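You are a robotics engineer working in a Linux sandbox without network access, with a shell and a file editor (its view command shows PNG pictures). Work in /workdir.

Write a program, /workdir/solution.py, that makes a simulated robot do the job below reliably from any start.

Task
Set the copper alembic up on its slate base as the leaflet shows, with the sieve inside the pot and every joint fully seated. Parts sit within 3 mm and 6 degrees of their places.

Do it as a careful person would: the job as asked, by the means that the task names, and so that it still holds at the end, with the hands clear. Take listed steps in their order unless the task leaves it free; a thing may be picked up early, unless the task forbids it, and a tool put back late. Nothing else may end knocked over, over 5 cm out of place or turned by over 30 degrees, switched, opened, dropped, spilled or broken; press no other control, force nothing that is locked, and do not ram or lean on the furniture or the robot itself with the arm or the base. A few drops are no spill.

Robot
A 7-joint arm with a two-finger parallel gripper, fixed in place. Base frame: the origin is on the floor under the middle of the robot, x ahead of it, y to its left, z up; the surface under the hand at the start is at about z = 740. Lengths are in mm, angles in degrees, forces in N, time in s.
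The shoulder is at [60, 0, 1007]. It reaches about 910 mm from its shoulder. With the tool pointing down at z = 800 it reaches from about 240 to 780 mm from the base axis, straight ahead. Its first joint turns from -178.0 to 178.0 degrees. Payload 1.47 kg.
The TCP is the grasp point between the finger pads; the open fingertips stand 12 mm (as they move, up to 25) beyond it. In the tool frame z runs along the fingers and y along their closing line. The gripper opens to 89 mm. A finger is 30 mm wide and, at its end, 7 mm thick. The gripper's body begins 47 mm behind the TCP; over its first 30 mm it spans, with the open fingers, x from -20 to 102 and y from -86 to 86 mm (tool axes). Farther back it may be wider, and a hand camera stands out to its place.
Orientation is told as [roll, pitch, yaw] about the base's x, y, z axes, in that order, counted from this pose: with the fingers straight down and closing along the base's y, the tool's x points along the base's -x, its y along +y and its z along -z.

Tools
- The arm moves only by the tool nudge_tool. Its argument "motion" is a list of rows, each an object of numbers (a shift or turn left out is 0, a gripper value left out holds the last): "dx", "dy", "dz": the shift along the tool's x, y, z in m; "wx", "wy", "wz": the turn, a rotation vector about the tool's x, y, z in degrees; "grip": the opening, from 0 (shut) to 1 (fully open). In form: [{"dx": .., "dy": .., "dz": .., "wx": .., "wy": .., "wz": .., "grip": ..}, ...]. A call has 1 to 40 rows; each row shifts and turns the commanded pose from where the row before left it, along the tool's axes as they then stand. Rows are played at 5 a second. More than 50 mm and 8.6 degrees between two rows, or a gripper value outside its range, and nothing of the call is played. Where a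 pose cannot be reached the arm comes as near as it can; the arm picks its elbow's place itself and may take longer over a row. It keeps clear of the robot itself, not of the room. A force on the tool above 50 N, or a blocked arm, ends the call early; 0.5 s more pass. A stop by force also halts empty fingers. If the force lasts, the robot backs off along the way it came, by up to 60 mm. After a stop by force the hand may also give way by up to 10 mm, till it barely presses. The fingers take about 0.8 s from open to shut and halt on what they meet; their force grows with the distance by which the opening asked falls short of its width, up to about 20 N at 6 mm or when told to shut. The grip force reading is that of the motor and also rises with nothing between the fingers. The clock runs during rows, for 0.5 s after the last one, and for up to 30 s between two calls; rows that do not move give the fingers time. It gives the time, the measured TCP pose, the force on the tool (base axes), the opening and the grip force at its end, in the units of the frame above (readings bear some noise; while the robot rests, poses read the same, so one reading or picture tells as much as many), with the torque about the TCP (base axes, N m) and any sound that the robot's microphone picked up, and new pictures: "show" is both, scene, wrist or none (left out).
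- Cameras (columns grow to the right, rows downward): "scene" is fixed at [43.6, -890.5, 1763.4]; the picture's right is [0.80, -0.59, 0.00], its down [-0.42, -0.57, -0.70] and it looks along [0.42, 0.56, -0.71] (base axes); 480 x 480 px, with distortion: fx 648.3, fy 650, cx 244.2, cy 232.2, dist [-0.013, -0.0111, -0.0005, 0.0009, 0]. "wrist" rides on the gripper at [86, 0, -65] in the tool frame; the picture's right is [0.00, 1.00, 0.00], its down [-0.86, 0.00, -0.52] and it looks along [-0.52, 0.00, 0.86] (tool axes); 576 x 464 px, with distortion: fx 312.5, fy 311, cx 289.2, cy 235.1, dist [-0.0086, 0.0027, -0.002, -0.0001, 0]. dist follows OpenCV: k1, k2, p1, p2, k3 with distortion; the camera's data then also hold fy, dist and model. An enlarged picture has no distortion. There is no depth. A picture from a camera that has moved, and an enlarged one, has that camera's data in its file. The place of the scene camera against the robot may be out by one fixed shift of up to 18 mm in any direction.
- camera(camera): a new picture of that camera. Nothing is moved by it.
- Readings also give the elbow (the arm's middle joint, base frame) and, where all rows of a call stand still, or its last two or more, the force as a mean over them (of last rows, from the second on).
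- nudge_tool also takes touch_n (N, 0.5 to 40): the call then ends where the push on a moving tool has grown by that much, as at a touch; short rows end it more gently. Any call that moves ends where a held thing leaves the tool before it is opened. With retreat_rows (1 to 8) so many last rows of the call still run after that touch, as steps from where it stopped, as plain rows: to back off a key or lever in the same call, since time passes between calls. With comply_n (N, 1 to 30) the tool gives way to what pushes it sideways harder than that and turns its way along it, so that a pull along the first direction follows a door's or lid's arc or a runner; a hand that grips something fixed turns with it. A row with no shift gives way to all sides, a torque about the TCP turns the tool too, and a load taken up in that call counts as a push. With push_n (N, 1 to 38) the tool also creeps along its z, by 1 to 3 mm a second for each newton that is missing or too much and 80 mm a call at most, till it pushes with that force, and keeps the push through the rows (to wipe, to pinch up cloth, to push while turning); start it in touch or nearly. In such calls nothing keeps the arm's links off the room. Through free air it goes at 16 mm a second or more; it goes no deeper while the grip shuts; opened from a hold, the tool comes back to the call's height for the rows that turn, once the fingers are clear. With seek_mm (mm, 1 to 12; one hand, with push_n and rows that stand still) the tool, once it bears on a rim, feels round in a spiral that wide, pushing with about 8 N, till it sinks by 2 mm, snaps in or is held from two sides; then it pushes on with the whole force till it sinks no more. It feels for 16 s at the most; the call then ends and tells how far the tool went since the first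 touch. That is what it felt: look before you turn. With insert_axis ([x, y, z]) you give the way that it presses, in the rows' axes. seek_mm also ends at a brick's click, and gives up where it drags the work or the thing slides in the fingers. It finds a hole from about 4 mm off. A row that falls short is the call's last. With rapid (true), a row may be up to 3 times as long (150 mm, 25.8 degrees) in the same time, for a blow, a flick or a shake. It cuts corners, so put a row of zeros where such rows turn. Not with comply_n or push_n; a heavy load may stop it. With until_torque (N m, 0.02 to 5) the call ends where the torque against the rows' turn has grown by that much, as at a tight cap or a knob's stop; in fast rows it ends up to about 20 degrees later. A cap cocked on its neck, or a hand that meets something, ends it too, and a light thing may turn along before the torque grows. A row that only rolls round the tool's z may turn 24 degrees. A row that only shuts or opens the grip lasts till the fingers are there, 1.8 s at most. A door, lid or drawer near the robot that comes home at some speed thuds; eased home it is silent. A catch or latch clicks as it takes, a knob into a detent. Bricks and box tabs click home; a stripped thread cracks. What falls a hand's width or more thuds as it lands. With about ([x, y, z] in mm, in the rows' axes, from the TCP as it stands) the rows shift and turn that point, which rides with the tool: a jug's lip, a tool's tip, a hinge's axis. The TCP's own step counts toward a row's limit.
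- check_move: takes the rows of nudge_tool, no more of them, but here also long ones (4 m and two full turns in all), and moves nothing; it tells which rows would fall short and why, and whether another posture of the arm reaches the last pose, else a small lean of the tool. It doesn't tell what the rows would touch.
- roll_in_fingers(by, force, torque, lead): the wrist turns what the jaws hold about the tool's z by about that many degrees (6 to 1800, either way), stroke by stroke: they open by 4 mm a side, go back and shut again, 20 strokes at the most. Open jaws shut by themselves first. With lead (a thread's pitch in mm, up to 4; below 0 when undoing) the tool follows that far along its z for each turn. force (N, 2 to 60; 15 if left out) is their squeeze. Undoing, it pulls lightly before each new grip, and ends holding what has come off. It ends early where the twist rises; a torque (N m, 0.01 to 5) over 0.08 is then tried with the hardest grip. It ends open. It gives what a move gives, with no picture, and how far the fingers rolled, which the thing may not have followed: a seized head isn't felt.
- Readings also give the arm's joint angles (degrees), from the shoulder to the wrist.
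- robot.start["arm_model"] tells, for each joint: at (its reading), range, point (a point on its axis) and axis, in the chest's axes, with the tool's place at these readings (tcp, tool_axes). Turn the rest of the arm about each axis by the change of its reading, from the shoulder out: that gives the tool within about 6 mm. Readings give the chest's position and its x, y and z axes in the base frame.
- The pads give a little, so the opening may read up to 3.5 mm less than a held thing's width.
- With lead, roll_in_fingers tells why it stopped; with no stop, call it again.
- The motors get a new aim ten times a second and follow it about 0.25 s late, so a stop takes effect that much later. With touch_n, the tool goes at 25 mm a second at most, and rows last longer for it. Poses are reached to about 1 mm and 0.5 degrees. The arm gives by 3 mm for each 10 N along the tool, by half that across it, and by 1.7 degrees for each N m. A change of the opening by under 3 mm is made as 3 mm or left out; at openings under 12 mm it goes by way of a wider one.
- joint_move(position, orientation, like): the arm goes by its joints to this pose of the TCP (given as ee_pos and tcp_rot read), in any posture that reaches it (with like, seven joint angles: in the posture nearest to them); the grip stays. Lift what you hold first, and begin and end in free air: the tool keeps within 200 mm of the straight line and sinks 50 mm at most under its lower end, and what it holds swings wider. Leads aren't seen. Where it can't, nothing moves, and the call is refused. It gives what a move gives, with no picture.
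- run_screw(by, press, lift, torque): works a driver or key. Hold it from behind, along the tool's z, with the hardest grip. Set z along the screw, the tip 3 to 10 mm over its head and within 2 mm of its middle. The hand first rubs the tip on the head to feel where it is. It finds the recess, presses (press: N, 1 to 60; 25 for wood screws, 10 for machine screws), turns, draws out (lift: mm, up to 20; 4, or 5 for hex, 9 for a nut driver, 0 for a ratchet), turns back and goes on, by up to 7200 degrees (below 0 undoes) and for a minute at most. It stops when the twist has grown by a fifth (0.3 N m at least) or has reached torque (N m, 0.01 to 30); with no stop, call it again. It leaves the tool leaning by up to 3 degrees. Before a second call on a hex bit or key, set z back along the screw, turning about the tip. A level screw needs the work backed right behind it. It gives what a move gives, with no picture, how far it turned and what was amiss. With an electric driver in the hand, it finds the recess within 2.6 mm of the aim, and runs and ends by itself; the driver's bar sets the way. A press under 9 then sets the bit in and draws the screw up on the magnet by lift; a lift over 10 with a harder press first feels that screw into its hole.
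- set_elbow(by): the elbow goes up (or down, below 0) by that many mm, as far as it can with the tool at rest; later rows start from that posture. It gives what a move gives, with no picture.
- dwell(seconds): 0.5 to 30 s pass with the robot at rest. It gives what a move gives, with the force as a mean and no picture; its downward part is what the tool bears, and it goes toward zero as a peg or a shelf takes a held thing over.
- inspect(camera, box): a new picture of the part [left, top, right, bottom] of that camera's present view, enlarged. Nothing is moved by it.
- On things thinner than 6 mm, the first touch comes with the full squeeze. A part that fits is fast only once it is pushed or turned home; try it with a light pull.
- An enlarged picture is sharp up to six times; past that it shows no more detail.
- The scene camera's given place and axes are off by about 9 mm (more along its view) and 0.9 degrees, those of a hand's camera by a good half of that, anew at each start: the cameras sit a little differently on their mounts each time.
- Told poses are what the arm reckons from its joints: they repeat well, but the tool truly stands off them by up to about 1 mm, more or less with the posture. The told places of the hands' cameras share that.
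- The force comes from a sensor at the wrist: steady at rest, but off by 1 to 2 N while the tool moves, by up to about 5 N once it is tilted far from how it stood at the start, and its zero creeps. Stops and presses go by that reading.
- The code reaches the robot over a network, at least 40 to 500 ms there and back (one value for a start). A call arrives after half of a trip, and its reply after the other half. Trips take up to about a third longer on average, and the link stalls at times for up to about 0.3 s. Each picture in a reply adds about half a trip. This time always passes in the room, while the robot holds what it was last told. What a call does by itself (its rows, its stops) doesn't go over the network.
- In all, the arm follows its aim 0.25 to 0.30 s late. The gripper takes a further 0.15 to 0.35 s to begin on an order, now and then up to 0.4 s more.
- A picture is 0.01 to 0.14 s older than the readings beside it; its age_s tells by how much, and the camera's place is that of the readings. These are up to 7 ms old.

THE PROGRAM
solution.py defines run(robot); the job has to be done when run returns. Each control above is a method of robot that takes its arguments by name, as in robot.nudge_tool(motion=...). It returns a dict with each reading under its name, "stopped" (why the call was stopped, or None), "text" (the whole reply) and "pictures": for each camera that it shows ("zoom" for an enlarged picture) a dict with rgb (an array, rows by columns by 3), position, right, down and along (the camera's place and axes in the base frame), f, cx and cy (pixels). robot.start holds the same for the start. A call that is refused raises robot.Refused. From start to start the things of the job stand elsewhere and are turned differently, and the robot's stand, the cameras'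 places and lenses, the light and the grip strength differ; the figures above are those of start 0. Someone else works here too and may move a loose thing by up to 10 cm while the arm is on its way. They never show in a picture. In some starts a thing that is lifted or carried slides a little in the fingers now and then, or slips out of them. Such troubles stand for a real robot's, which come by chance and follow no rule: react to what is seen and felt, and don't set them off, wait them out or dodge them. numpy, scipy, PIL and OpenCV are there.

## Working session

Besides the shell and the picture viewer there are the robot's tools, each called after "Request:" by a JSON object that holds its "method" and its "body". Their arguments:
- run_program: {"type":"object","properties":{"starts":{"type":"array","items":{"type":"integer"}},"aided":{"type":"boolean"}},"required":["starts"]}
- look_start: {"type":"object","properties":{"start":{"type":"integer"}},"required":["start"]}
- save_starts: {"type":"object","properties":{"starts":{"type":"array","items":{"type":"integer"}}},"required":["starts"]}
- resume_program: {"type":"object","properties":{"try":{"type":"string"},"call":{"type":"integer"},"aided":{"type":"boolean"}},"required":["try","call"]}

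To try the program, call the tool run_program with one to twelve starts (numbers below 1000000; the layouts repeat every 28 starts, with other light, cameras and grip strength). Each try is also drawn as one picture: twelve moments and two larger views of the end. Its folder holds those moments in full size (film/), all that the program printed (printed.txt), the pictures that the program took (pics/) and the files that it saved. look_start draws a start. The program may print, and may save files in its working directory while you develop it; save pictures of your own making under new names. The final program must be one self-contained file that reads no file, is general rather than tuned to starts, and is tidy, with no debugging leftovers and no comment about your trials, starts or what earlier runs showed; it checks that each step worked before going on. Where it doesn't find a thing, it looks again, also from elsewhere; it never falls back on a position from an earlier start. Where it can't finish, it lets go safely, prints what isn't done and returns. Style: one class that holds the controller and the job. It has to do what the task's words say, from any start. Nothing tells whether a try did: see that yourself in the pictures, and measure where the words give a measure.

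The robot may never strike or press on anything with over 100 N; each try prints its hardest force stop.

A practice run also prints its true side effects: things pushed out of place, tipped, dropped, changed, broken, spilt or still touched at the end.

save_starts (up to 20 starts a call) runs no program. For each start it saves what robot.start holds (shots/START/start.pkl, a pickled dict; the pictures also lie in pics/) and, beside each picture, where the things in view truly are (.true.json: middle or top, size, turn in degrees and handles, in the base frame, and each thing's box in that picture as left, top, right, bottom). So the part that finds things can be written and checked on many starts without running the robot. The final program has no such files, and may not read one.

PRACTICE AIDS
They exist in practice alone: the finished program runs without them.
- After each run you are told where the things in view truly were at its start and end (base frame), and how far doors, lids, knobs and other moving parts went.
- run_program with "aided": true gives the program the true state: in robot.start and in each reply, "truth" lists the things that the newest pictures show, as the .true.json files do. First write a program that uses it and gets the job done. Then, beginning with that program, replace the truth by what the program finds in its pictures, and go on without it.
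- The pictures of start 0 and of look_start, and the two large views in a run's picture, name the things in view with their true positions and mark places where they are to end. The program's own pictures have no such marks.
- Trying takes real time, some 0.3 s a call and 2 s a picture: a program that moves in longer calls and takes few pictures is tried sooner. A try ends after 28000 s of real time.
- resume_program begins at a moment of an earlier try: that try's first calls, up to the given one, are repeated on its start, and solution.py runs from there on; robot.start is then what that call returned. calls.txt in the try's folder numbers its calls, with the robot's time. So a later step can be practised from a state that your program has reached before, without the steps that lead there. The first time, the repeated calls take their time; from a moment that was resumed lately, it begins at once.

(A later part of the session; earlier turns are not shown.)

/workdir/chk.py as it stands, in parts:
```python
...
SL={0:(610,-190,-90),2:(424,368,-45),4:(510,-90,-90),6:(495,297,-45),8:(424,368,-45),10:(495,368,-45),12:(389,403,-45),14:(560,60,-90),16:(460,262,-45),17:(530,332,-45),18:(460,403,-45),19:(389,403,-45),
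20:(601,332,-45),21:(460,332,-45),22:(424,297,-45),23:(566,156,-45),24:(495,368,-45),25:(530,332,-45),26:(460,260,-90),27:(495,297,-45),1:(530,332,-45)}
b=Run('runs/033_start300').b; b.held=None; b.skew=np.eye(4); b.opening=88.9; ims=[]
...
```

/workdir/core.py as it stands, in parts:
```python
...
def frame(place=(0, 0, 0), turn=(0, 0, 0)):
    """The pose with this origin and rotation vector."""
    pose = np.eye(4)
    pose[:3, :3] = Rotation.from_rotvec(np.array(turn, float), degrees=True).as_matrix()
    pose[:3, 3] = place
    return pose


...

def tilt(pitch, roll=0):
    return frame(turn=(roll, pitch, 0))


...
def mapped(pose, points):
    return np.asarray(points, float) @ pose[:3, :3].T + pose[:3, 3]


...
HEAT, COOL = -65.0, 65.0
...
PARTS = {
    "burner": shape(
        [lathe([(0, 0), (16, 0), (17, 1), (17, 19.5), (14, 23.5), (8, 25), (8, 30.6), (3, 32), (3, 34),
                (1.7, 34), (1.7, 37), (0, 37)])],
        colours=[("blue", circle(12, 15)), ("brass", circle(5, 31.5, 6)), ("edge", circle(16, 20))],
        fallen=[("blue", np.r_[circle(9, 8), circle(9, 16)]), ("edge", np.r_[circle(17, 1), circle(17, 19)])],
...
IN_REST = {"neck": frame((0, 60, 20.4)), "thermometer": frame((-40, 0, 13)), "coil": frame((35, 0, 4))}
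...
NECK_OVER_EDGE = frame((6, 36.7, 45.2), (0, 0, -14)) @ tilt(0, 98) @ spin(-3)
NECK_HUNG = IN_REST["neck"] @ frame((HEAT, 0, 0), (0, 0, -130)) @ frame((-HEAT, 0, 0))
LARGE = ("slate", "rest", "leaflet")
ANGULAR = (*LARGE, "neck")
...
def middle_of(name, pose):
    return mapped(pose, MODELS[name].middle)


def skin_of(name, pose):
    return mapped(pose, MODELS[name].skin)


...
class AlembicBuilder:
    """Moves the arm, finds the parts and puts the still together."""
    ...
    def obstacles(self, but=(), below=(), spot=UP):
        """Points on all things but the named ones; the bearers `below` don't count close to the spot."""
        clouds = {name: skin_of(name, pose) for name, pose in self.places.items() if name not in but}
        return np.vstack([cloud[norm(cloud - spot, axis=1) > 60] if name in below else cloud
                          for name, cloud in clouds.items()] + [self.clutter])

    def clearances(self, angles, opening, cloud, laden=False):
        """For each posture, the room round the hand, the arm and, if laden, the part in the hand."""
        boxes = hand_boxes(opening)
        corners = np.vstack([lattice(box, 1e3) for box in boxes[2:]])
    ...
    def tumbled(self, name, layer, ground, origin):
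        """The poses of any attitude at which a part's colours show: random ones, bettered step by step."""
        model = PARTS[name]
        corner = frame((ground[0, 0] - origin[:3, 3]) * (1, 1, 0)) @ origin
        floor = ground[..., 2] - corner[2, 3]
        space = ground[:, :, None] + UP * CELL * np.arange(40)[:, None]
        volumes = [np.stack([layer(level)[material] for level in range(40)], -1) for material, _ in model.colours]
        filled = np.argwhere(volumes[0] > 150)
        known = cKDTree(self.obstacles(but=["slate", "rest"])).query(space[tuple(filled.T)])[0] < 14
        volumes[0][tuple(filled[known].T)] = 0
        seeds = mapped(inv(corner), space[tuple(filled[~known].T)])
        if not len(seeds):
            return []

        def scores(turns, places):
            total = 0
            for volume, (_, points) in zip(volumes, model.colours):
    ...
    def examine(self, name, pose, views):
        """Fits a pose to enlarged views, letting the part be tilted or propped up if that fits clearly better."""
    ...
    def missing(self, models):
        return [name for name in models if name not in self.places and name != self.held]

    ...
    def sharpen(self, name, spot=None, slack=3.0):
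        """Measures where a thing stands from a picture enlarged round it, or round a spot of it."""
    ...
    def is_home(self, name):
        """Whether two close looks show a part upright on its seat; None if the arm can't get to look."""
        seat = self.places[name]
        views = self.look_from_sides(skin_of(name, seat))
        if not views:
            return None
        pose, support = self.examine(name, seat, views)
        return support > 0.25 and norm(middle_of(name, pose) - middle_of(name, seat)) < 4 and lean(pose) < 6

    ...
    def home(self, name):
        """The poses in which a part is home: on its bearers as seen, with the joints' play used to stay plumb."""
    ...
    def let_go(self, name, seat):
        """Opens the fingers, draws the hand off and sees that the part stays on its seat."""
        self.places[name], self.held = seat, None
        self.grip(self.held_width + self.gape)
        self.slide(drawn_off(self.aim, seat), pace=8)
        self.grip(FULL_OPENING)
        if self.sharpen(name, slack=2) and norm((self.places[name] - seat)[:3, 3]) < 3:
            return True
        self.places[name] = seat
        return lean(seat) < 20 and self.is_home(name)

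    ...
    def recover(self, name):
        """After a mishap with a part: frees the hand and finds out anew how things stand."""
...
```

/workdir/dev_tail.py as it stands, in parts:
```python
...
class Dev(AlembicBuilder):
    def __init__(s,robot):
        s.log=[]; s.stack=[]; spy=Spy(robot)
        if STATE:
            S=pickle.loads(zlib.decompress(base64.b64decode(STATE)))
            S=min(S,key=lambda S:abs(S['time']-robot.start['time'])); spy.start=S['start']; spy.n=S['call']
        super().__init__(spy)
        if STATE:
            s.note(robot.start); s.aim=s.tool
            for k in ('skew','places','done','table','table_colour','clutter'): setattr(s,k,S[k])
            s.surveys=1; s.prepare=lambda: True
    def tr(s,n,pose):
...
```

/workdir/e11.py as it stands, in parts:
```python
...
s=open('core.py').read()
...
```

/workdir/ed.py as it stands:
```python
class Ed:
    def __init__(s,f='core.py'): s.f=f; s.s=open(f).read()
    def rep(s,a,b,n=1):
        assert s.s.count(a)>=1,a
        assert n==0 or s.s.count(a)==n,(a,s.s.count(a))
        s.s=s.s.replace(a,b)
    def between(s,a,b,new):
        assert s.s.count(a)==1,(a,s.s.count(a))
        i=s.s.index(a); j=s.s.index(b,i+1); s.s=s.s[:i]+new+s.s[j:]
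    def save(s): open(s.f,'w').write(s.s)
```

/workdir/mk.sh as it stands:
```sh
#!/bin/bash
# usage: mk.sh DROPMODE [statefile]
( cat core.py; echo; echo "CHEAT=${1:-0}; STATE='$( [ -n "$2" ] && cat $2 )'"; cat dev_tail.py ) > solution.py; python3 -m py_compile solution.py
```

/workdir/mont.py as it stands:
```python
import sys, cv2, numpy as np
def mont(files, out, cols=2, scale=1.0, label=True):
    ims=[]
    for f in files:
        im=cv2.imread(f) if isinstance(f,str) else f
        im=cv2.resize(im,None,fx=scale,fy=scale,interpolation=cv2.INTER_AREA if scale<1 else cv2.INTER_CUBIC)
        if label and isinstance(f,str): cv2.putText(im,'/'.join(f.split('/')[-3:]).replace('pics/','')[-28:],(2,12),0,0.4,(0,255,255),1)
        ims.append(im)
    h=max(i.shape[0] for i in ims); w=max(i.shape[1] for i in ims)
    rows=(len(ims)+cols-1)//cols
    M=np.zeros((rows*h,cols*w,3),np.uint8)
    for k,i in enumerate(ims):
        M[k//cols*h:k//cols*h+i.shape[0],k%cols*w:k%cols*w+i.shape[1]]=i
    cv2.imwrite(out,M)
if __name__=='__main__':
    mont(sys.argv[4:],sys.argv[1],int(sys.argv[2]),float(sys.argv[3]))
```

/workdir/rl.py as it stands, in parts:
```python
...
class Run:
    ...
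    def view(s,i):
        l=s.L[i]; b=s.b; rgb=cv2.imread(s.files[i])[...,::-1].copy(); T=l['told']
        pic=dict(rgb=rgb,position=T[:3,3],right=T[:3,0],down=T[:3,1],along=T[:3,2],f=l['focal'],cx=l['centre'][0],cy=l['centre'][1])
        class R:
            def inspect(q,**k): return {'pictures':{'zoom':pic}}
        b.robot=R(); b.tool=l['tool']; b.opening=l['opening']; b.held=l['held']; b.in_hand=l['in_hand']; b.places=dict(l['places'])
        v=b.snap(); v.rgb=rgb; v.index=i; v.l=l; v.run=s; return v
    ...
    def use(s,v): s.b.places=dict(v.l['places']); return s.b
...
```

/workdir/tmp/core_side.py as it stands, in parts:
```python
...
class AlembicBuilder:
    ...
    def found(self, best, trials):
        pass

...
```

View /workdir/tmp/m.png

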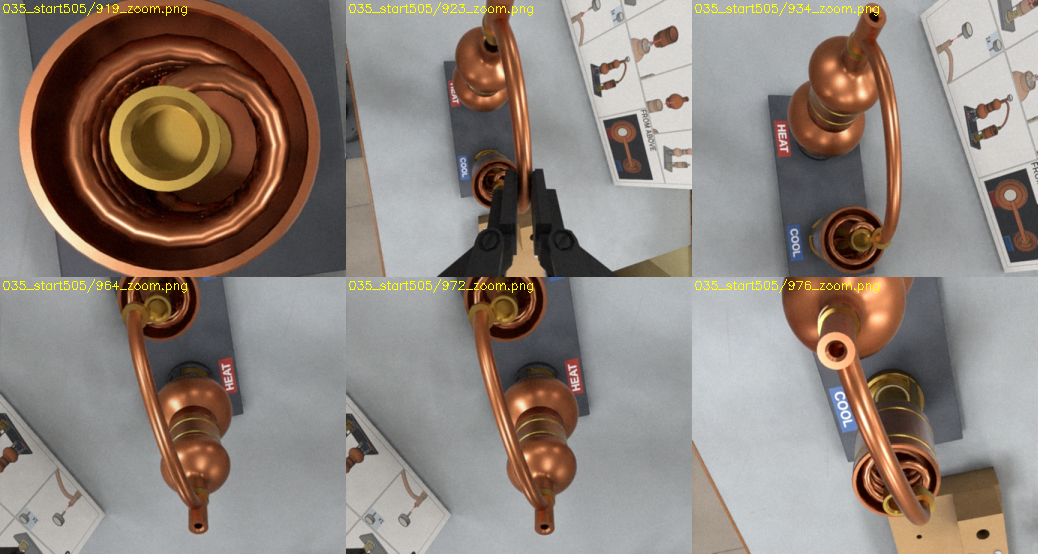

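```bash
cd /workdir && cat > e15.py <<'EOF'
from ed import Ed
e=Ed()
e.rep('''        """Points on all things but the named ones; the bearers `below` don't count close to the spot."""
        clouds = {name: skin_of(name, pose) for name, pose in self.places.items() if name not in but}
''','''        """Points on all things but the named ones; the bearers `below` don't count close to the spot.

        A part that was lost near its seat may still be there, so it counts as well.
        """
        seats = {name: self.places["slate"] @ frame(PARTS[name].seat) for name in self.missing(self.last_seen)}
        lost = {name: seat for name, seat in seats.items() if norm(middle_of(name, seat) - self.last_seen[name]) < 120}
        clouds = {name: skin_of(name, pose) for name, pose in {**self.places, **lost}.items() if name not in but}
''')
e.rep('''cKDTree(self.obstacles(but=["slate", "rest"]))''','''cKDTree(self.obstacles(["slate", "rest", *self.missing(PARTS)]))''')
e.rep('''        known = cKDTree(self.obstacles(["slate", "rest", *self.missing(PARTS)])).query(space[tuple(filled.T)])[0] < 14
''','''        others = cKDTree(self.obstacles(but=["slate", "rest", *self.missing(PARTS)]))
        known = others.query(space[tuple(filled.T)])[0] < 14
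''')
e.rep('''NECK_HUNG = IN_REST["neck"] @ frame((HEAT, 0, 0), (0, 0, -130)) @ frame((-HEAT, 0, 0))
''','''NECK_HUNG = IN_REST["neck"] @ swung(HEAT, -130)
''')
e.rep('''def tilt(pitch, roll=0):''','''def swung(x, angle):
    """A turn about the vertical through this point of the x axis."""
    return frame((x, 0, 0), (0, 0, angle)) @ frame((-x, 0, 0))


def tilt(pitch, roll=0):''')
e.rep('''        pose, support = self.examine(name, seat, views)
        return support > 0.25 and''','''        askew = [seat @ swung(end, angle) for end in (HEAT, COOL) for angle in (-6, 6) if name == "neck"]
        pose, support = max((self.examine(name, start, views) for start in (seat, *askew)), key=lambda found: found[1])
        return support > 0.25 and''')
e.rep('''        if self.sharpen(name, slack=2) and norm((self.places[name] - seat)[:3, 3]) < 3:''','''        if name != "neck" and self.sharpen(name, slack=2) and norm((self.places[name] - seat)[:3, 3]) < 3:''')
e.save()
EOF
python3 e15.py && python3 lint.py && cat > t81.py <<'EOF'
import sys,re
from rl import *
for d in sys.argv[1:]:
    P=re.findall(r'home neck \[(\d+), (\d+)\]',open(d+'/dbg.txt').read())
    if not P: continue
    r=Run(d); out=[]
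    for i,j in P[:2]:
        V=[r.view(int(i)),r.view(int(j))]; b=r.use(V[0]); b.held=None; b.done=list(V[0].l['done'])
        b.places['neck']=b.home('neck').poses[0]; seat=b.places['neck']
        b.look_from_sides=lambda p:V; F=[]; ex=AlembicBuilder.examine
        def spy(n,p,v): F.append(ex(b,n,p,v)); return F[-1]
        b.examine=spy; ok=b.is_home('neck'); p,u=max(F,key=lambda f:f[1]); t=V[0].l['truth'].get('neck')
        te=norm(np.array(t['centre'])-mapped(seat,(0,0,PARTS['neck'].height/2))) if t else -1
        out.append(f"{ok} u{u:.2f} d{norm(middle_of('neck',p)-middle_of('neck',seat)):.1f} true{te:.1f}")
    print(d[5:],out,flush=True)
EOF
(OMP_NUM_THREADS=1 timeout 280 python3 t81.py runs/035_* runs/032_* > tmp/a.txt 2>&1 &  OMP_NUM_THREADS=1 timeout 280 python3 t81.py runs/033_* runs/031_* > tmp/b.txt 2>&1; wait); cat tmp/a.txt tmp/b.txt
```

```text
long []
['print(f"The job was cut short: {error!r}")', 'print("Not set up: " + ", ".join(missing) if missing else "The alembic is set up.")']
035_start505 ['False u0.57 d8.8 true8.0', 'False u0.57 d8.8 true8.0']
035_start507 ['False u0.32 d6.1 true200.4', 'True u0.63 d0.4 true0.3']
035_start509 ['True u0.59 d0.9 true1.2', 'True u0.61 d0.7 true1.2']
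035_start511 ['True u0.52 d0.6 true0.3', 'True u0.51 d0.8 true0.3']
035_start519 ['True u0.49 d1.9 true0.8']
035_start524 ['True u0.57 d0.3 true0.5']
035_start527 ['True u0.59 d1.7 true1.2']
032_start196 ['True u0.58 d0.4 true0.4']
032_start215 ['True u0.54 d0.7 true0.5']
032_start224 ['True u0.55 d0.9 true1.5']
032_start234 ['True u0.56 d1.4 true0.5']
033_start300 ['True u0.58 d0.6 true0.6']
033_start301 ['True u0.57 d2.0 true0.9']
033_start302 ['True u0.54 d0.3 true0.6']
033_start303 ['True u0.65 d0.2 true0.4']
033_start304 ['True u0.61 d0.5 true0.7']
033_start305 ['True u0.61 d0.6 true1.1', 'True u0.62 d0.5 true1.1']
033_start306 ['True u0.54 d0.3 true0.9']
033_start307 ['True u0.64 d0.7 true0.3']
033_start308 ['True u0.60 d0.5 true0.7']
033_start309 ['True u0.59 d0.4 true0.5']
033_start310 ['True u0.56 d1.5 true1.0']
033_start318 ['True u0.60 d0.5 true0.8']
031_start197 ['False u0.24 d6.7 true200.7', 'True u0.60 d0.4 true1.2']
031_start198 ['False u0.30 d6.5 true201.9', 'True u0.54 d0.3 true0.4']
031_start199 ['False u0.00 d0.0 true200.9', 'True u0.45 d0.3 true0.6']
031_start200 ['True u0.56 d0.7 true0.7']
031_start201 ['False u0.27 d6.5 true201.8', 'True u0.58 d0.4 true0.9']
031_start202 ['False u0.32 d5.6 true202.1', 'True u0.63 d0.7 true0.8']
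031_start203 ['True u0.47 d1.3 true0.9']
031_start204 ['True u0.52 d1.1 true0.9']
031_start205 ['True u0.46 d1.2 true0.7']
031_start206 ['True u0.55 d1.5 true1.0']
031_start207 ['True u0.52 d0.6 true0.9']
```

```bash
cd /workdir && cat mkstate.py; sed -n 862,872p runs/035_start505/calls.txt
```

```text
"""mkstate.py run:call ... -> tmp/state.txt ; state from the first picture at or after the call"""
import sys,base64,zlib
from rl import *
out=[]
for a in sys.argv[1:]:
    d,call=a.split(':'); call=int(call); r=Run('runs/'+d); b=r.b; D=pickle.load(open(r.d+'/log.pkl','rb'))
    l=[l for l in r.L if l['call']>=call][0]
    if 'clutter' in D: b.table_colour,b.clutter=D['table_colour'],D['clutter']
    else:
        V=r.survey(); b.table_colour=commonest_colour(V[:4]); b.places=[q for q in r.L if q['stack'] and q['stack'][0][0] in('install','set_aside')][0]['places']; b.find_clutter(V)
    start={k:v for k,v in D['start'].items() if k not in('pictures','truth')}; w=dict(D['start']['pictures']['wrist']); w['rgb']=w['rgb']*0; start['pictures']={'wrist':w}
    line=[x for x in open(r.d+'/calls.txt') if x.split()[0]==str(call)][0]
    out.append(dict(call=call,time=float(line.split()[1]),start=start,skew=D['skew'],places=l['places'],done=l['done'],table=b.table,table_colour=b.table_colour,clutter=b.clutter)); print(a,line.strip(),l['done'][-1:],l['held'],[n for n in MODELS if n not in l['places']])
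open('tmp/state.txt','w').write(base64.b64encode(zlib.compress(pickle.dumps(out))).decode())
862 1998.1 s nudge_tool
863 2002.1 s nudge_tool
864 2003.5 s nudge_tool
865 2004.9 s dwell
866 2008.8 s nudge_tool
867 2010.9 s nudge_tool
868 2012.2 s dwell
869 2012.5 s inspect
870 2020.1 s nudge_tool
871 2021.7 s nudge_tool
872 2022.0 s inspect
```

```bash
cd /workdir && OMP_NUM_THREADS=1 python3 mkstate.py 035_start505:868 && cp core.py tmp/core_v14.py && ./mk.sh 0 tmp/state.txt && sed -i "s/s.surveys=1; s.prepare=lambda: True/s.surveys=1; s.prepare=lambda: (s.is_home('neck') or s.recover('neck'), True)[1]/" solution.py && grep -c "s.recover('neck')" solution.py
```

```text
035_start505:868 868 2012.2 s dwell ['dome'] None []
1
```

Request:
{"method": "resume_program", "body": {"try": "035_start505", "call": 868, "aided": true}}

```text
start 505: the program ran to its end; ended at 2505 s after 185 calls; force stops 0; side effects: none; picture: runs/036_start505/film.png
truly, at the start (base frame, mm): spirit burner middle [336.0, 598.0, 758.0], turned 142.0 degrees; glass receiver middle [541.0, 145.0, 760.0], turned -153.0 degrees; black stove middle [554.0, 463.0, 766.0], turned 22.0 degrees; brass stand middle [200.0, 557.0, 773.0], turned -135.0 degrees; copper pot middle [274.0, 384.0, 774.0], turned 129.0 degrees; plant sieve middle [383.0, 460.0, 756.0], turned -90.0 degrees; copper column middle [376.0, 285.0, 763.0], turned 75.0 degrees; onion dome middle [312.0, 506.0, 769.0], turned 57.0 degrees; cooling bucket middle [594.0, 67.0, 776.0], turned 121.0 degrees; cooling coil middle [699.0, 82.0, 763.0], turned 41.0 degrees; swan neck middle [746.0, 194.0, 803.0], turned -45.0 degrees; dial thermometer middle [841.0, 224.0, 757.0], turned 14.0 degrees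; slate alembic base middle [530.0, 332.0, 751.0], turned -45.0 degrees
truly, at the end (base frame, mm): spirit burner middle [485.0, 379.0, 772.0], turned 113.0 degrees; glass receiver middle [577.0, 286.0, 774.0], turned -138.0 degrees; black stove middle [485.0, 379.0, 780.0], turned 22.0 degrees; brass stand middle [576.0, 286.0, 787.0], turned -9.0 degrees; copper pot middle [486.0, 379.0, 833.0], turned 114.0 degrees; copper column middle [486.0, 379.0, 880.0], turned 81.0 degrees; onion dome middle [486.0, 379.0, 922.0], turned 39.0 degrees; cooling bucket middle [576.0, 287.0, 849.0], turned 141.0 degrees; cooling coil middle [576.0, 287.0, 853.0], turned -172.0 degrees; swan neck middle [531.0, 333.0, 941.0], turned -45.0 degrees; dial thermometer middle [485.0, 379.0, 982.0], turned 37.0 degrees; slate alembic base middle [530.0, 332.0, 751.0], turned -45.0 degrees; alembic leaflet middle [707.0, 607.0, 873.0], turned -31.0 degrees
The alembic is set up.
```

```bash
cd /workdir && cp core.py solution.py && md5sum solution.py tmp/core_v14.py && grep -E "NOTE|STOP|is_home|home neck|< (take|put)" runs/036_start505/dbg.txt | cut -c1-140
```

```text
98e908852c9c0f55a8e7aaa193230e10  solution.py
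98e908852c9c0f55a8e7aaa193230e10  tmp/core_v14.py
   home neck [0, 1] u0.57 d [6.2, 6.4, -0.1] err [0.1, 1.2, -0.0] tilt 1.7/2
   home neck [0, 1] u0.31 d [3.1, 2.6, -0.0] err [-8.1, -7.0, 0.1] tilt 0.0/2
   home neck [0, 1] u0.50 d [1.9, 1.9, -0.0] err [0.4, 1.8, 0.1] tilt 0.0/2
   home neck [0, 1] u0.34 d [-2.3, -1.9, -0.0] err [-3.3, -2.5, 0.1] tilt 0.0/2
   home neck [0, 1] u0.34 d [7.3, 7.6, -0.0] err [-3.4, -2.6, 0.1] tilt 0.0/2
< is_home neck False w88.8
    NOTE review gone ['neck'] view 16
  < take neck True w10.0
         home neck [31, 32] u0.54 d [0.4, 1.2, -0.0] err [0.3, 1.1, 0.1] tilt 0.0/0
         home neck [31, 32] u0.55 d [5.5, 5.5, -0.2] err [0.3, 1.0, -0.1] tilt 0.2/0
         home neck [31, 32] u0.54 d [-4.2, -3.8, -0.0] err [0.3, 1.1, 0.1] tilt 0.0/0
         home neck [31, 32] u0.54 d [-4.7, -3.3, -0.0] err [0.3, 1.1, 0.1] tilt 0.0/0
         home neck [31, 32] u0.54 d [5.0, 6.2, -0.0] err [0.3, 1.1, 0.1] tilt 0.0/0
  < put neck True w88.8
  < take thermometer True w34.0
  < put thermometer True w88.4
     home neck [44, 45] u0.48 d [-0.3, 0.6, -0.0] err [-0.1, 1.2, 0.1] tilt 0.0/0
     home neck [44, 45] u0.33 d [3.5, 2.8, -3.4] err [-1.3, -1.2, -3.3] tilt 5.6/0
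     home neck [44, 45] u0.49 d [-4.9, -4.4, 0.0] err [-0.0, 1.2, 0.1] tilt 0.0/0
     home neck [44, 45] u0.52 d [-5.3, -4.1, -1.1] err [0.0, 1.0, -1.0] tilt 1.0/0
     home neck [44, 45] u0.49 d [4.2, 5.6, 0.0] err [-0.1, 1.2, 0.1] tilt 0.0/0
```

Request:
{"method": "run_program", "body": {"starts": [700,701,703,705,707,709,710,711,713,715,723,726], "aided": false}}

```text
start 700: the program ran to its end; ended at 1472 s after 597 calls; force stops 0; side effects: none; picture: runs/037_start700/film.png
truly, at the start (base frame, mm): spirit burner middle [546.0, 139.0, 758.0], turned 98.0 degrees; glass receiver middle [436.0, -247.0, 760.0], turned -80.0 degrees; black stove middle [470.0, -88.0, 766.0], turned 48.0 degrees; brass stand middle [709.0, 189.0, 773.0], turned -179.0 degrees; copper pot middle [476.0, 32.0, 774.0], turned 13.0 degrees; plant sieve middle [474.0, -182.0, 756.0], turned -2.0 degrees; copper column middle [610.0, 46.0, 763.0], turned -31.0 degrees; onion dome middle [711.0, 38.0, 769.0], turned 137.0 degrees; cooling bucket middle [479.0, -516.0, 776.0], turned -83.0 degrees; cooling coil middle [475.0, -460.0, 763.0], turned 43.0 degrees; swan neck middle [665.0, -440.0, 803.0], turned -90.0 degrees; dial thermometer middle [710.0, -502.0, 757.0], turned -35.0 degrees; blue capped bottle middle [470.0, 274.0, 777.0], turned -90.0 degrees; pink capped bottle middle [534.0, 274.0, 777.0], turned -90.0 degrees; orange capped bottle middle [470.0, 337.0, 777.0], turned -90.0 degrees; black capped bottle middle [534.0, 337.0, 777.0], turned -90.0 degrees
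truly, at the end (base frame, mm): spirit burner middle [611.0, -126.0, 772.0], turned 68.0 degrees; glass receiver middle [610.0, -255.0, 774.0], turned -65.0 degrees; black stove middle [611.0, -125.0, 780.0], turned 48.0 degrees; brass stand middle [610.0, -255.0, 787.0], turned 138.0 degrees; copper pot middle [610.0, -125.0, 833.0], turned -2.0 degrees; copper column middle [610.0, -125.0, 880.0], turned -46.0 degrees; onion dome middle [610.0, -125.0, 922.0], turned 122.0 degrees; cooling bucket middle [610.0, -255.0, 849.0], turned -53.0 degrees; cooling coil middle [610.0, -255.0, 853.0], turned -28.0 degrees; swan neck middle [610.0, -190.0, 941.0], turned -90.0 degrees; dial thermometer middle [610.0, -125.0, 982.0], turned -4.0 degrees; slate alembic base middle [610.0, -190.0, 751.0], turned -90.0 degrees; alembic leaflet middle [884.0, -175.0, 873.0], turned -94.0 degrees
The alembic is set up.

start 701: the program ran to its end; ended at 1088 s after 555 calls; force stops 0; side effects: none; picture: runs/037_start701/film.png
truly, at the start (base frame, mm): spirit burner middle [336.0, 598.0, 758.0], turned 142.0 degrees; glass receiver middle [541.0, 145.0, 760.0], turned -153.0 degrees; black stove middle [554.0, 463.0, 766.0], turned 22.0 degrees; brass stand middle [200.0, 557.0, 773.0], turned -135.0 degrees; copper pot middle [274.0, 384.0, 774.0], turned 129.0 degrees; plant sieve middle [383.0, 460.0, 756.0], turned -90.0 degrees; copper column middle [376.0, 286.0, 763.0], turned 75.0 degrees; onion dome middle [312.0, 506.0, 769.0], turned 57.0 degrees; cooling bucket middle [594.0, 67.0, 776.0], turned 121.0 degrees; cooling coil middle [699.0, 82.0, 763.0], turned 41.0 degrees; swan neck middle [746.0, 195.0, 803.0], turned -45.0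 degrees; dial thermometer middle [841.0, 224.0, 757.0], turned 14.0 degrees; slate alembic base middle [530.0, 332.0, 751.0], turned -45.0 degrees
truly, at the end (base frame, mm): spirit burner middle [485.0, 378.0, 772.0], turned 113.0 degrees; glass receiver middle [576.0, 287.0, 774.0], turned -138.0 degrees; black stove middle [485.0, 379.0, 780.0], turned 22.0 degrees; brass stand middle [576.0, 287.0, 787.0], turned -176.0 degrees; copper pot middle [486.0, 379.0, 833.0], turned 113.0 degrees; copper column middle [486.0, 378.0, 880.0], turned 75.0 degrees; onion dome middle [485.0, 379.0, 922.0], turned 28.0 degrees; cooling bucket middle [576.0, 286.0, 849.0], turned 136.0 degrees; cooling coil middle [576.0, 286.0, 853.0], turned 77.0 degrees; swan neck middle [530.0, 332.0, 941.0], turned -46.0 degrees; dial thermometer middle [485.0, 378.0, 982.0], turned 32.0 degrees; slate alembic base middle [530.0, 332.0, 751.0], turned -45.0 degrees; alembic leaflet middle [707.0, 608.0, 873.0], turned -31.0 degrees
The alembic is set up.

start 703: the program ran to its end; ended at 1156 s after 576 calls; force stops 0; side effects: none; picture: runs/037_start703/film.png
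truly, at the start (base frame, mm): spirit burner middle [272.0, 349.0, 758.0], turned 162.0 degrees; glass receiver middle [534.0, 407.0, 760.0], turned 65.0 degrees; black stove middle [257.0, 625.0, 766.0], turned 88.0 degrees; brass stand middle [292.0, 773.0, 773.0], turned 142.0 degrees; copper pot middle [126.0, 518.0, 774.0], turned -56.0 degrees; plant sieve middle [401.0, 192.0, 756.0], turned -129.0 degrees; copper column middle [329.0, 500.0, 763.0], turned -135.0 degrees; onion dome middle [449.0, 544.0, 769.0], turned 137.0 degrees; cooling bucket middle [574.0, 74.0, 776.0], turned 136.0 degrees; cooling coil middle [492.0, 150.0, 763.0], turned 173.0 degrees; swan neck middle [640.0, 230.0, 803.0], turned -45.0 degrees; dial thermometer middle [496.0, 454.0, 757.0], turned -17.0 degrees; slate alembic base middle [424.0, 368.0, 751.0], turned -45.0 degrees; alembic leaflet middle [634.0, 566.0, 873.0], turned -45.0 degrees
truly, at the end (base frame, mm): spirit burner middle [378.0, 414.0, 772.0], turned 162.0 degrees; glass receiver middle [471.0, 322.0, 774.0], turned 65.0 degrees; black stove middle [378.0, 414.0, 780.0], turned 57.0 degrees; brass stand middle [471.0, 322.0, 787.0], turned 141.0 degrees; copper pot middle [379.0, 414.0, 833.0], turned -91.0 degrees; copper column middle [379.0, 414.0, 880.0], turned -153.0 degrees; onion dome middle [379.0, 414.0, 922.0], turned 141.0 degrees; cooling bucket middle [471.0, 321.0, 849.0], turned 166.0 degrees; cooling coil middle [471.0, 321.0, 853.0], turned -163.0 degrees; swan neck middle [424.0, 367.0, 941.0], turned -45.0 degrees; dial thermometer middle [378.0, 414.0, 982.0], turned -3.0 degrees; slate alembic base middle [424.0, 368.0, 751.0], turned -45.0 degrees; alembic leaflet middle [634.0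, 566.0, 873.0], turned -45.0 degrees
The alembic is set up.

start 705: the program ran to its end; ended at 1508 s after 729 calls; force stops 0; side effects: none; picture: runs/037_start705/film.png
truly, at the start (base frame, mm): spirit burner middle [177.0, 535.0, 758.0], turned 23.0 degrees; glass receiver middle [536.0, 100.0, 760.0], turned -43.0 degrees; black stove middle [393.0, 283.0, 766.0], turned -52.0 degrees; brass stand middle [375.0, 479.0, 773.0], turned 176.0 degrees; copper pot middle [268.0, 425.0, 774.0], turned 122.0 degrees; plant sieve middle [511.0, 502.0, 756.0], turned -166.0 degrees; copper column middle [449.0, 553.0, 763.0], turned 64.0 degrees; onion dome middle [335.0, 614.0, 769.0], turned 5.0 degrees; cooling bucket middle [453.0, 205.0, 776.0], turned -137.0 degrees; cooling coil middle [593.0, 129.0, 763.0], turned -136.0 degrees; swan neck middle [746.0, 195.0, 803.0], turned -45.0 degrees; dial thermometer middle [607.0, 15.0, 757.0], turned -167.0 degrees; slate alembic base middle [530.0, 332.0, 751.0], turned -45.0 degrees; blue capped bottle middle [103.0, 561.0, 777.0], turned -45.0 degrees; pink capped bottle middle [148.0, 607.0, 777.0], turned -45.0 degrees
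truly, at the end (base frame, mm): spirit burner middle [484.0, 378.0, 772.0], turned 65.0 degrees; glass receiver middle [577.0, 287.0, 774.0], turned -22.0 degrees; black stove middle [485.0, 378.0, 780.0], turned -52.0 degrees; brass stand middle [576.0, 286.0, 787.0], turned 145.0 degrees; copper pot middle [485.0, 378.0, 833.0], turned 92.0 degrees; copper column middle [485.0, 379.0, 880.0], turned 136.0 degrees; onion dome middle [485.0, 379.0, 922.0], turned -25.0 degrees; cooling bucket middle [576.0, 287.0, 849.0], turned -141.0 degrees; cooling coil middle [576.0, 287.0, 853.0], turned -147.0 degrees; swan neck middle [530.0, 333.0, 941.0], turned -45.0 degrees; dial thermometer middle [484.0, 379.0, 982.0], turned -122.0 degrees; slate alembic base middle [530.0, 332.0, 751.0], turned -45.0 degrees; alembic leaflet middle [820.0, 486.0, 873.0], turned -62.0 degrees
The alembic is set up.

start 707: the program ran to its end; ended at 1503 s after 784 calls; force stops 0; side effects: none; picture: runs/037_start707/film.png
truly, at the start (base frame, mm): spirit burner middle [54.0, 527.0, 758.0], turned -30.0 degrees; glass receiver middle [391.0, 232.0, 760.0], turned 111.0 degrees; black stove middle [142.0, 484.0, 766.0], turned 138.0 degrees; brass stand middle [453.0, 512.0, 773.0], turned 15.0 degrees; copper pot middle [199.0, 712.0, 774.0], turned -13.0 degrees; plant sieve middle [254.0, 378.0, 756.0], turned -52.0 degrees; copper column middle [103.0, 594.0, 763.0], turned 99.0 degrees; onion dome middle [240.0, 580.0, 769.0], turned 67.0 degrees; cooling bucket middle [698.0, 419.0, 776.0], turned -64.0 degrees; cooling coil middle [588.0, 199.0, 800.0], turned -45.0 degrees; swan neck middle [605.0, 265.0, 803.0], turned -45.0 degrees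; dial thermometer middle [412.0, 154.0, 757.0], turned 4.0 degrees; slate alembic base middle [389.0, 403.0, 751.0], turned -45.0 degrees; alembic leaflet middle [533.0, 693.0, 873.0], turned -44.0 degrees; pink capped bottle middle [7.0, 677.0, 777.0], turned -45.0 degrees
truly, at the end (base frame, mm): spirit burner middle [343.0, 450.0, 772.0], turned -60.0 degrees; glass receiver middle [435.0, 357.0, 774.0], turned 125.0 degrees; black stove middle [343.0, 450.0, 780.0], turned 108.0 degrees; brass stand middle [435.0, 358.0, 787.0], turned 14.0 degrees; copper pot middle [343.0, 450.0, 833.0], turned -42.0 degrees; copper column middle [343.0, 450.0, 880.0], turned 64.0 degrees; onion dome middle [343.0, 450.0, 922.0], turned 52.0 degrees; cooling bucket middle [435.0, 358.0, 849.0], turned -48.0 degrees; cooling coil middle [435.0, 358.0, 853.0], turned -17.0 degrees; swan neck middle [389.0, 404.0, 941.0], turned -45.0 degrees; dial thermometer middle [343.0, 449.0, 982.0], turned 34.0 degrees; slate alembic base middle [389.0, 403.0, 751.0], turned -45.0 degrees; alembic leaflet middle [533.0, 693.0, 873.0], turned -44.0 degrees
The alembic is set up.

start 709: the program ran to its end; ended at 1077 s after 539 calls; force stops 0; side effects: none; picture: runs/037_start709/film.png
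truly, at the start (base frame, mm): spirit burner middle [13.0, 582.0, 758.0], turned -93.0 degrees; glass receiver middle [437.0, 125.0, 760.0], turned -80.0 degrees; black stove middle [239.0, 298.0, 766.0], turned 126.0 degrees; brass stand middle [111.0, 629.0, 773.0], turned -159.0 degrees; copper pot middle [139.0, 517.0, 774.0], turned -37.0 degrees; plant sieve middle [527.0, 99.0, 756.0], turned 49.0 degrees; copper column middle [371.0, 505.0, 763.0], turned -148.0 degrees; onion dome middle [327.0, 590.0, 769.0], turned -135.0 degrees; cooling bucket middle [328.0, 221.0, 776.0], turned -56.0 degrees; cooling coil middle [590.0, 318.0, 763.0], turned -156.0 degrees; swan neck middle [569.0, 230.0, 803.0], turned -45.0 degrees; dial thermometer middle [649.0, 232.0, 757.0], turned 168.0 degrees; slate alembic base middle [354.0, 368.0, 751.0], turned -45.0 degrees
truly, at the end (base frame, mm): spirit burner middle [308.0, 414.0, 772.0], turned -138.0 degrees; glass receiver middle [400.0, 322.0, 774.0], turned -52.0 degrees; black stove middle [308.0, 413.0, 780.0], turned 125.0 degrees; brass stand middle [400.0, 322.0, 787.0], turned 156.0 degrees; copper pot middle [308.0, 413.0, 833.0], turned -66.0 degrees; copper column middle [308.0, 413.0, 880.0], turned -148.0 degrees; onion dome middle [309.0, 414.0, 922.0], turned -151.0 degrees; cooling bucket middle [400.0, 322.0, 849.0], turned -56.0 degrees; cooling coil middle [400.0, 322.0, 853.0], turned -154.0 degrees; swan neck middle [354.0, 367.0, 941.0], turned -45.0 degrees; dial thermometer middle [309.0, 413.0, 982.0], turned -147.0 degrees; slate alembic base middle [354.0, 368.0, 751.0], turned -45.0 degrees; alembic leaflet middle [557.0, 617.0, 873.0], turned -51.0 degrees
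The alembic is set up.

start 710: the program ran to its end; ended at 1502 s after 680 calls; force stops 0; side effects: none; picture: runs/037_start710/film.png
truly, at the start (base frame, mm): spirit burner middle [292.0, 619.0, 758.0], turned -36.0 degrees; glass receiver middle [574.0, 129.0, 760.0], turned 143.0 degrees; black stove middle [401.0, 291.0, 766.0], turned 110.0 degrees; brass stand middle [221.0, 666.0, 773.0], turned -141.0 degrees; copper pot middle [312.0, 765.0, 774.0], turned -60.0 degrees; plant sieve middle [579.0, 39.0, 756.0], turned -2.0 degrees; copper column middle [278.0, 527.0, 763.0], turned 92.0 degrees; onion dome middle [417.0, 575.0, 769.0], turned 170.0 degrees; cooling bucket middle [510.0, 164.0, 776.0], turned 114.0 degrees; cooling coil middle [619.0, 54.0, 763.0], turned -25.0 degrees; swan neck middle [711.0, 230.0, 803.0], turned -45.0 degrees; dial thermometer middle [576.0, 433.0, 757.0], turned -153.0 degrees; blue capped bottle middle [68.0, 597.0, 777.0], turned -45.0 degrees; orange capped bottle middle [23.0, 641.0, 777.0], turned -45.0 degrees; white capped bottle middle [-21.0, 686.0, 777.0], turned -45.0 degrees; pink capped bottle middle [113.0, 642.0, 777.0], turned -45.0 degrees
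truly, at the end (base frame, mm): spirit burner middle [449.0, 414.0, 772.0], turned -45.0 degrees; glass receiver middle [540.0, 322.0, 774.0], turned 179.0 degrees; black stove middle [449.0, 414.0, 780.0], turned 110.0 degrees; brass stand middle [541.0, 322.0, 787.0], turned 174.0 degrees; copper pot middle [450.0, 414.0, 833.0], turned -90.0 degrees; copper column middle [449.0, 413.0, 880.0], turned 51.0 degrees; onion dome middle [449.0, 414.0, 922.0], turned 176.0 degrees; cooling bucket middle [542.0, 322.0, 849.0], turned 116.0 degrees; cooling coil middle [541.0, 321.0, 853.0], turned 77.0 degrees; swan neck middle [495.0, 368.0, 941.0], turned -45.0 degrees; dial thermometer middle [448.0, 414.0, 982.0], turned -138.0 degrees; slate alembic base middle [495.0, 368.0, 751.0], turned -45.0 degrees; alembic leaflet middle [687.0, 612.0, 873.0], turned -39.0 degrees
The alembic is set up.

start 711: the program ran to its end; ended at 1044 s after 561 calls; force stops 0; side effects: none; picture: runs/037_start711/film.png
truly, at the start (base frame, mm): spirit burner middle [318.0, 410.0, 758.0], turned 77.0 degrees; glass receiver middle [635.0, 275.0, 760.0], turned 43.0 degrees; black stove middle [346.0, 227.0, 766.0], turned -136.0 degrees; brass stand middle [203.0, 452.0, 773.0], turned -90.0 degrees; copper pot middle [272.0, 329.0, 774.0], turned -43.0 degrees; plant sieve middle [674.0, -60.0, 756.0], turned -74.0 degrees; copper column middle [561.0, 333.0, 763.0], turned 9.0 degrees; onion dome middle [473.0, 415.0, 769.0], turned 102.0 degrees; cooling bucket middle [788.0, 104.0, 776.0], turned 64.0 degrees; cooling coil middle [565.0, -85.0, 763.0], turned 17.0 degrees; swan neck middle [711.0, 89.0, 803.0], turned -45.0 degrees; dial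 thermometer middle [516.0, 8.0, 757.0], turned -38.0 degrees
truly, at the end (base frame, mm): spirit burner middle [449.0, 272.0, 772.0], turned 62.0 degrees; glass receiver middle [541.0, 180.0, 774.0], turned 43.0 degrees; black stove middle [449.0, 272.0, 780.0], turned -136.0 degrees; brass stand middle [541.0, 181.0, 787.0], turned -150.0 degrees; copper pot middle [449.0, 273.0, 833.0], turned -71.0 degrees; copper column middle [450.0, 273.0, 880.0], turned 9.0 degrees; onion dome middle [449.0, 273.0, 922.0], turned 87.0 degrees; cooling bucket middle [541.0, 181.0, 849.0], turned 64.0 degrees; cooling coil middle [541.0, 181.0, 853.0], turned -153.0 degrees; swan neck middle [495.0, 227.0, 941.0], turned -45.0 degrees; dial thermometer middle [449.0, 273.0, 982.0], turned -8.0 degrees; slate alembic base middle [495.0, 226.0, 751.0], turned -45.0 degrees; alembic leaflet middle [715.0, 452.0, 873.0], turned -38.0 degrees
The alembic is set up.

start 713: the program ran to its end; ended at 1027 s after 541 calls; force stops 0; side effects: none; picture: runs/037_start713/film.png
truly, at the start (base frame, mm): spirit burner middle [267.0, 580.0, 758.0], turned 105.0 degrees; glass receiver middle [506.0, 96.0, 760.0], turned -105.0 degrees; black stove middle [247.0, 346.0, 766.0], turned -22.0 degrees; brass stand middle [190.0, 550.0, 773.0], turned 118.0 degrees; copper pot middle [159.0, 403.0, 774.0], turned 131.0 degrees; plant sieve middle [591.0, 348.0, 756.0], turned 62.0 degrees; copper column middle [200.0, 735.0, 763.0], turned 96.0 degrees; onion dome middle [386.0, 632.0, 769.0], turned -174.0 degrees; cooling bucket middle [683.0, 302.0, 776.0], turned -148.0 degrees; cooling coil middle [503.0, 212.0, 763.0], turned -18.0 degrees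; swan neck middle [640.0, 230.0, 803.0], turned -45.0 degrees; dial thermometer middle [415.0, 187.0, 757.0], turned 136.0 degrees; slate alembic base middle [424.0, 368.0, 751.0], turned -45.0 degrees; alembic leaflet middle [686.0, 532.0, 873.0], turned -45.0 degrees
truly, at the end (base frame, mm): spirit burner middle [378.0, 414.0, 772.0], turned 90.0 degrees; glass receiver middle [470.0, 322.0, 774.0], turned -75.0 degrees; black stove middle [378.0, 414.0, 780.0], turned -36.0 degrees; brass stand middle [471.0, 322.0, 787.0], turned 73.0 degrees; copper pot middle [378.0, 414.0, 833.0], turned 101.0 degrees; copper column middle [379.0, 414.0, 880.0], turned 66.0 degrees; onion dome middle [379.0, 414.0, 922.0], turned 172.0 degrees; cooling bucket middle [470.0, 322.0, 849.0], turned -133.0 degrees; cooling coil middle [470.0, 322.0, 853.0], turned -156.0 degrees; swan neck middle [424.0, 368.0, 941.0], turned -45.0 degrees; dial thermometer middle [379.0, 414.0, 982.0], turned 166.0 degrees; slate alembic base middle [424.0, 368.0, 751.0], turned -45.0 degrees; alembic leaflet middle [686.0, 532.0, 873.0], turned -45.0 degrees
The alembic is set up.

start 715: the program ran to its end; ended at 1329 s after 653 calls; force stops 0; side effects: none; picture: runs/037_start715/film.png
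truly, at the start (base frame, mm): spirit burner middle [43.0, 505.0, 758.0], turned -46.0 degrees; glass receiver middle [693.0, 350.0, 760.0], turned -51.0 degrees; black stove middle [140.0, 441.0, 766.0], turned -129.0 degrees; brass stand middle [159.0, 764.0, 773.0], turned 99.0 degrees; copper pot middle [160.0, 581.0, 774.0], turned -111.0 degrees; plant sieve middle [428.0, 159.0, 756.0], turned 37.0 degrees; copper column middle [224.0, 505.0, 763.0], turned 119.0 degrees; onion dome middle [318.0, 615.0, 769.0], turned -61.0 degrees; cooling bucket middle [503.0, 102.0, 776.0], turned 144.0 degrees; cooling coil middle [290.0, 326.0, 763.0], turned -127.0 degrees; swan neck middle [605.0, 265.0, 803.0], turned -45.0 degrees; dial thermometer middle [525.0, 442.0, 757.0], turned -5.0 degrees; slate alembic base middle [389.0, 403.0, 751.0], turned -45.0 degrees
truly, at the end (base frame, mm): spirit burner middle [342.0, 449.0, 772.0], turned -75.0 degrees; glass receiver middle [435.0, 358.0, 774.0], turned -36.0 degrees; black stove middle [343.0, 449.0, 780.0], turned -157.0 degrees; brass stand middle [435.0, 357.0, 787.0], turned 84.0 degrees; copper pot middle [342.0, 449.0, 833.0], turned -141.0 degrees; copper column middle [342.0, 449.0, 880.0], turned 105.0 degrees; onion dome middle [343.0, 449.0, 922.0], turned 63.0 degrees; cooling bucket middle [434.0, 357.0, 849.0], turned 174.0 degrees; cooling coil middle [434.0, 357.0, 853.0], turned -145.0 degrees; swan neck middle [388.0, 403.0, 941.0], turned -45.0 degrees; dial thermometer middle [343.0, 449.0, 982.0], turned 10.0 degrees; slate alembic base middle [389.0, 403.0, 751.0], turned -45.0 degrees; alembic leaflet middle [568.0, 626.0, 873.0], turned -45.0 degrees
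The alembic is set up.

start 723: the program ran to its end; ended at 1070 s after 553 calls; force stops 0; side effects: none; picture: runs/037_start723/film.png
truly, at the start (base frame, mm): spirit burner middle [250.0, 392.0, 758.0], turned 76.0 degrees; glass receiver middle [674.0, -172.0, 760.0], turned 130.0 degrees; black stove middle [307.0, 195.0, 766.0], turned 109.0 degrees; brass stand middle [423.0, 556.0, 773.0], turned -97.0 degrees; copper pot middle [376.0, 291.0, 774.0], turned 87.0 degrees; plant sieve middle [531.0, 33.0, 756.0], turned -136.0 degrees; copper column middle [549.0, 437.0, 763.0], turned 138.0 degrees; onion dome middle [597.0, 306.0, 769.0], turned -61.0 degrees; cooling bucket middle [448.0, 75.0, 776.0], turned 123.0 degrees; cooling coil middle [618.0, -74.0, 763.0], turned 74.0 degrees; swan neck middle [781.0, 18.0, 803.0], turned -45.0 degrees; dial thermometer middle [694.0, 196.0, 757.0], turned -140.0 degrees; pink capped bottle middle [184.0, 430.0, 777.0], turned -45.0 degrees; blue capped bottle middle [139.0, 385.0, 777.0], turned -45.0 degrees; coffee bean jar middle [223.0, 506.0, 760.0], turned -45.0 degrees; black capped bottle middle [139.0, 474.0, 777.0], turned -45.0 degrees
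truly, at the end (base frame, mm): spirit burner middle [519.0, 202.0, 772.0], turned 61.0 degrees; glass receiver middle [612.0, 111.0, 774.0], turned 159.0 degrees; black stove middle [520.0, 202.0, 780.0], turned 95.0 degrees; brass stand middle [612.0, 110.0, 787.0], turned -143.0 degrees; copper pot middle [521.0, 202.0, 833.0], turned 72.0 degrees; copper column middle [521.0, 202.0, 880.0], turned 109.0 degrees; onion dome middle [520.0, 202.0, 922.0], turned -76.0 degrees; cooling bucket middle [612.0, 110.0, 849.0], turned 124.0 degrees; cooling coil middle [613.0, 110.0, 853.0], turned 104.0 degrees; swan neck middle [566.0, 156.0, 941.0], turned -44.0 degrees; dial thermometer middle [519.0, 202.0, 982.0], turned -141.0 degrees; slate alembic base middle [566.0, 156.0, 751.0], turned -45.0 degrees; alembic leaflet middle [858.0, 286.0, 873.0], turned -50.0 degrees
The alembic is set up.

start 726: the program ran to its end; ended at 1015 s after 532 calls; force stops 0; side effects: none; picture: runs/037_start726/film.png
truly, at the start (base frame, mm): spirit burner middle [318.0, 616.0, 758.0], turned 59.0 degrees; glass receiver middle [586.0, 196.0, 760.0], turned -26.0 degrees; black stove middle [315.0, 364.0, 766.0], turned 104.0 degrees; brass stand middle [435.0, 456.0, 773.0], turned -13.0 degrees; copper pot middle [566.0, 510.0, 774.0], turned 104.0 degrees; plant sieve middle [595.0, 261.0, 756.0], turned -45.0 degrees; copper column middle [340.0, 535.0, 763.0], turned 159.0 degrees; onion dome middle [598.0, 660.0, 769.0], turned -5.0 degrees; cooling bucket middle [400.0, -59.0, 776.0], turned -118.0 degrees; cooling coil middle [640.0, -26.0, 763.0], turned 157.0 degrees; swan neck middle [515.0, 10.0, 803.0], turned -90.0 degrees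; dial thermometer middle [328.0, 202.0, 757.0], turned 147.0 degrees; slate alembic base middle [460.0, 260.0, 751.0], turned -90.0 degrees; alembic leaflet middle [762.0, 318.0, 873.0], turned -97.0 degrees
truly, at the end (base frame, mm): spirit burner middle [461.0, 325.0, 772.0], turned 29.0 degrees; glass receiver middle [460.0, 194.0, 774.0], turned -26.0 degrees; black stove middle [461.0, 326.0, 780.0], turned 89.0 degrees; brass stand middle [461.0, 195.0, 787.0], turned -43.0 degrees; copper pot middle [460.0, 326.0, 833.0], turned 88.0 degrees; copper column middle [461.0, 325.0, 880.0], turned 129.0 degrees; onion dome middle [461.0, 325.0, 922.0], turned -125.0 degrees; cooling bucket middle [461.0, 195.0, 849.0], turned -88.0 degrees; cooling coil middle [460.0, 195.0, 853.0], turned -125.0 degrees; swan neck middle [461.0, 260.0, 941.0], turned -90.0 degrees; dial thermometer middle [461.0, 325.0, 982.0], turned 147.0 degrees; slate alembic base middle [460.0, 260.0, 751.0], turned -90.0 degrees; alembic leaflet middle [762.0, 318.0, 873.0], turned -97.0 degrees
The alembic is set up.
```

```bash
cd /workdir && sed -i 's/,1:(530,332,-45)}/,1:(530,332,-45),3:(424,368,-45),5:(530,332,-45),7:(389,403,-45),9:(354,368,-45),11:(495,226,-45),13:(424,368,-45),15:(389,403,-45)}/' chk.py && OMP_NUM_THREADS=1 python3 chk.py 037 && python3 - <<'EOF'
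import numpy as np
# slate x, y, turn; then x, y of burner, stove, pot, column, dome, thermometer | receiver, stand, bucket, coil | neck, as reported
R={700:((610,-190,-90),[(611,-126),(611,-125),(610,-125),(610,-125),(610,-125),(610,-125)],[(610,-255)]*4,(610,-190)),
701:((530,332,-45),[(485,378),(485,379),(486,379),(486,378),(485,379),(485,378)],[(576,287),(576,287),(576,286),(576,286)],(530,332)),
703:((424,368,-45),[(378,414),(378,414),(379,414),(379,414),(379,414),(378,414)],[(471,322),(471,322),(471,321),(471,321)],(424,367)),
705:((530,332,-45),[(484,378),(485,378),(485,378),(485,379),(485,379),(484,379)],[(577,287),(576,286),(576,287),(576,287)],(530,333)),
707:((389,403,-45),[(343,450)]*5+[(343,449)],[(435,357)]+[(435,358)]*3,(389,404)),
709:((354,368,-45),[(308,414),(308,413),(308,413),(308,413),(309,414),(309,413)],[(400,322)]*4,(354,367)),
710:((495,368,-45),[(449,414),(449,414),(450,414),(449,413),(449,414),(448,414)],[(540,322),(541,322),(542,322),(541,321)],(495,368)),
711:((495,226,-45),[(449,272),(449,272),(449,273),(450,273),(449,273),(449,273)],[(541,180)]+[(541,181)]*3,(495,227)),
713:((424,368,-45),[(378,414)]*3+[(379,414)]*3,[(470,322),(471,322),(470,322),(470,322)],(424,368)),
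715:((389,403,-45),[(342,449),(343,449),(342,449),(342,449),(343,449),(343,449)],[(435,358),(435,357),(434,357),(434,357)],(388,403)),
723:((566,156,-45),[(519,202),(520,202),(521,202),(521,202),(520,202),(519,202)],[(612,111),(612,110),(612,110),(613,110)],(566,156)),
726:((460,260,-90),[(461,325),(461,326),(460,326),(461,325),(461,325),(461,325)],[(460,194),(461,195),(461,195),(460,195)],(461,260))}
w={}
for s,((x,y,a),H,C,N) in R.items():
    u=65*np.array([np.cos(np.radians(a)),np.sin(np.radians(a))]); c=np.array([x,y])
    w[s]=round(float(max(np.linalg.norm(np.array(H)-(c-u),axis=1).max(),np.linalg.norm(np.array(C)-(c+u),axis=1).max(),np.linalg.norm(N-c))),1)
print(w)
EOF
md5sum solution.py runs/037_start700/solution.py; python3 lint.py
```

```text
037_start700 calls 597 long dwells [83, 94, 109, 112, 118, 131, 144, 147, 153, 162, 203, 213, 229, 232, 239, 249, 269, 272, 278, 291, 306, 309, 316, 327, 346, 355, 366, 384, 387, 394, 406, 420, 423, 431, 441, 457, 460, 466, 479, 494, 497, 503, 513, 531, 534, 549, 559, 577, 580] sieve 0.56 500_zoom.png
037_start701 calls 555 long dwells [] sieve 0.61 462_zoom.png
037_start703 calls 576 long dwells [] sieve 0.47 525_zoom.png
037_start705 calls 729 long dwells [520] sieve 0.60 637_zoom.png
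037_start707 calls 784 long dwells [] sieve 0.57 532_zoom.png
037_start709 calls 539 long dwells [] sieve 0.65 378_zoom.png
037_start710 calls 680 long dwells [415] sieve 0.53 473_zoom.png
037_start711 calls 561 long dwells [] sieve 0.45 401_zoom.png
037_start713 calls 541 long dwells [] sieve 0.73 380_zoom.png
037_start715 calls 653 long dwells [] sieve 0.65 497_zoom.png
037_start723 calls 553 long dwells [] sieve 0.56 452_zoom.png
037_start726 calls 532 long dwells [] sieve 0.59 439_zoom.png
{700: 1.4, 701: 2.2, 703: 1.5, 705: 1.4, 707: 1.0, 709: 1.4, 710: 1.0, 711: 1.4, 713: 1.0, 715: 1.0, 723: 1.0, 726: 1.4}
98e908852c9c0f55a8e7aaa193230e10  solution.py
98e908852c9c0f55a8e7aaa193230e10  runs/037_start700/solution.py
long []
['print(f"The job was cut short: {error!r}")', 'print("Not set up: " + ", ".join(missing) if missing else "The alembic is set up.")']
```

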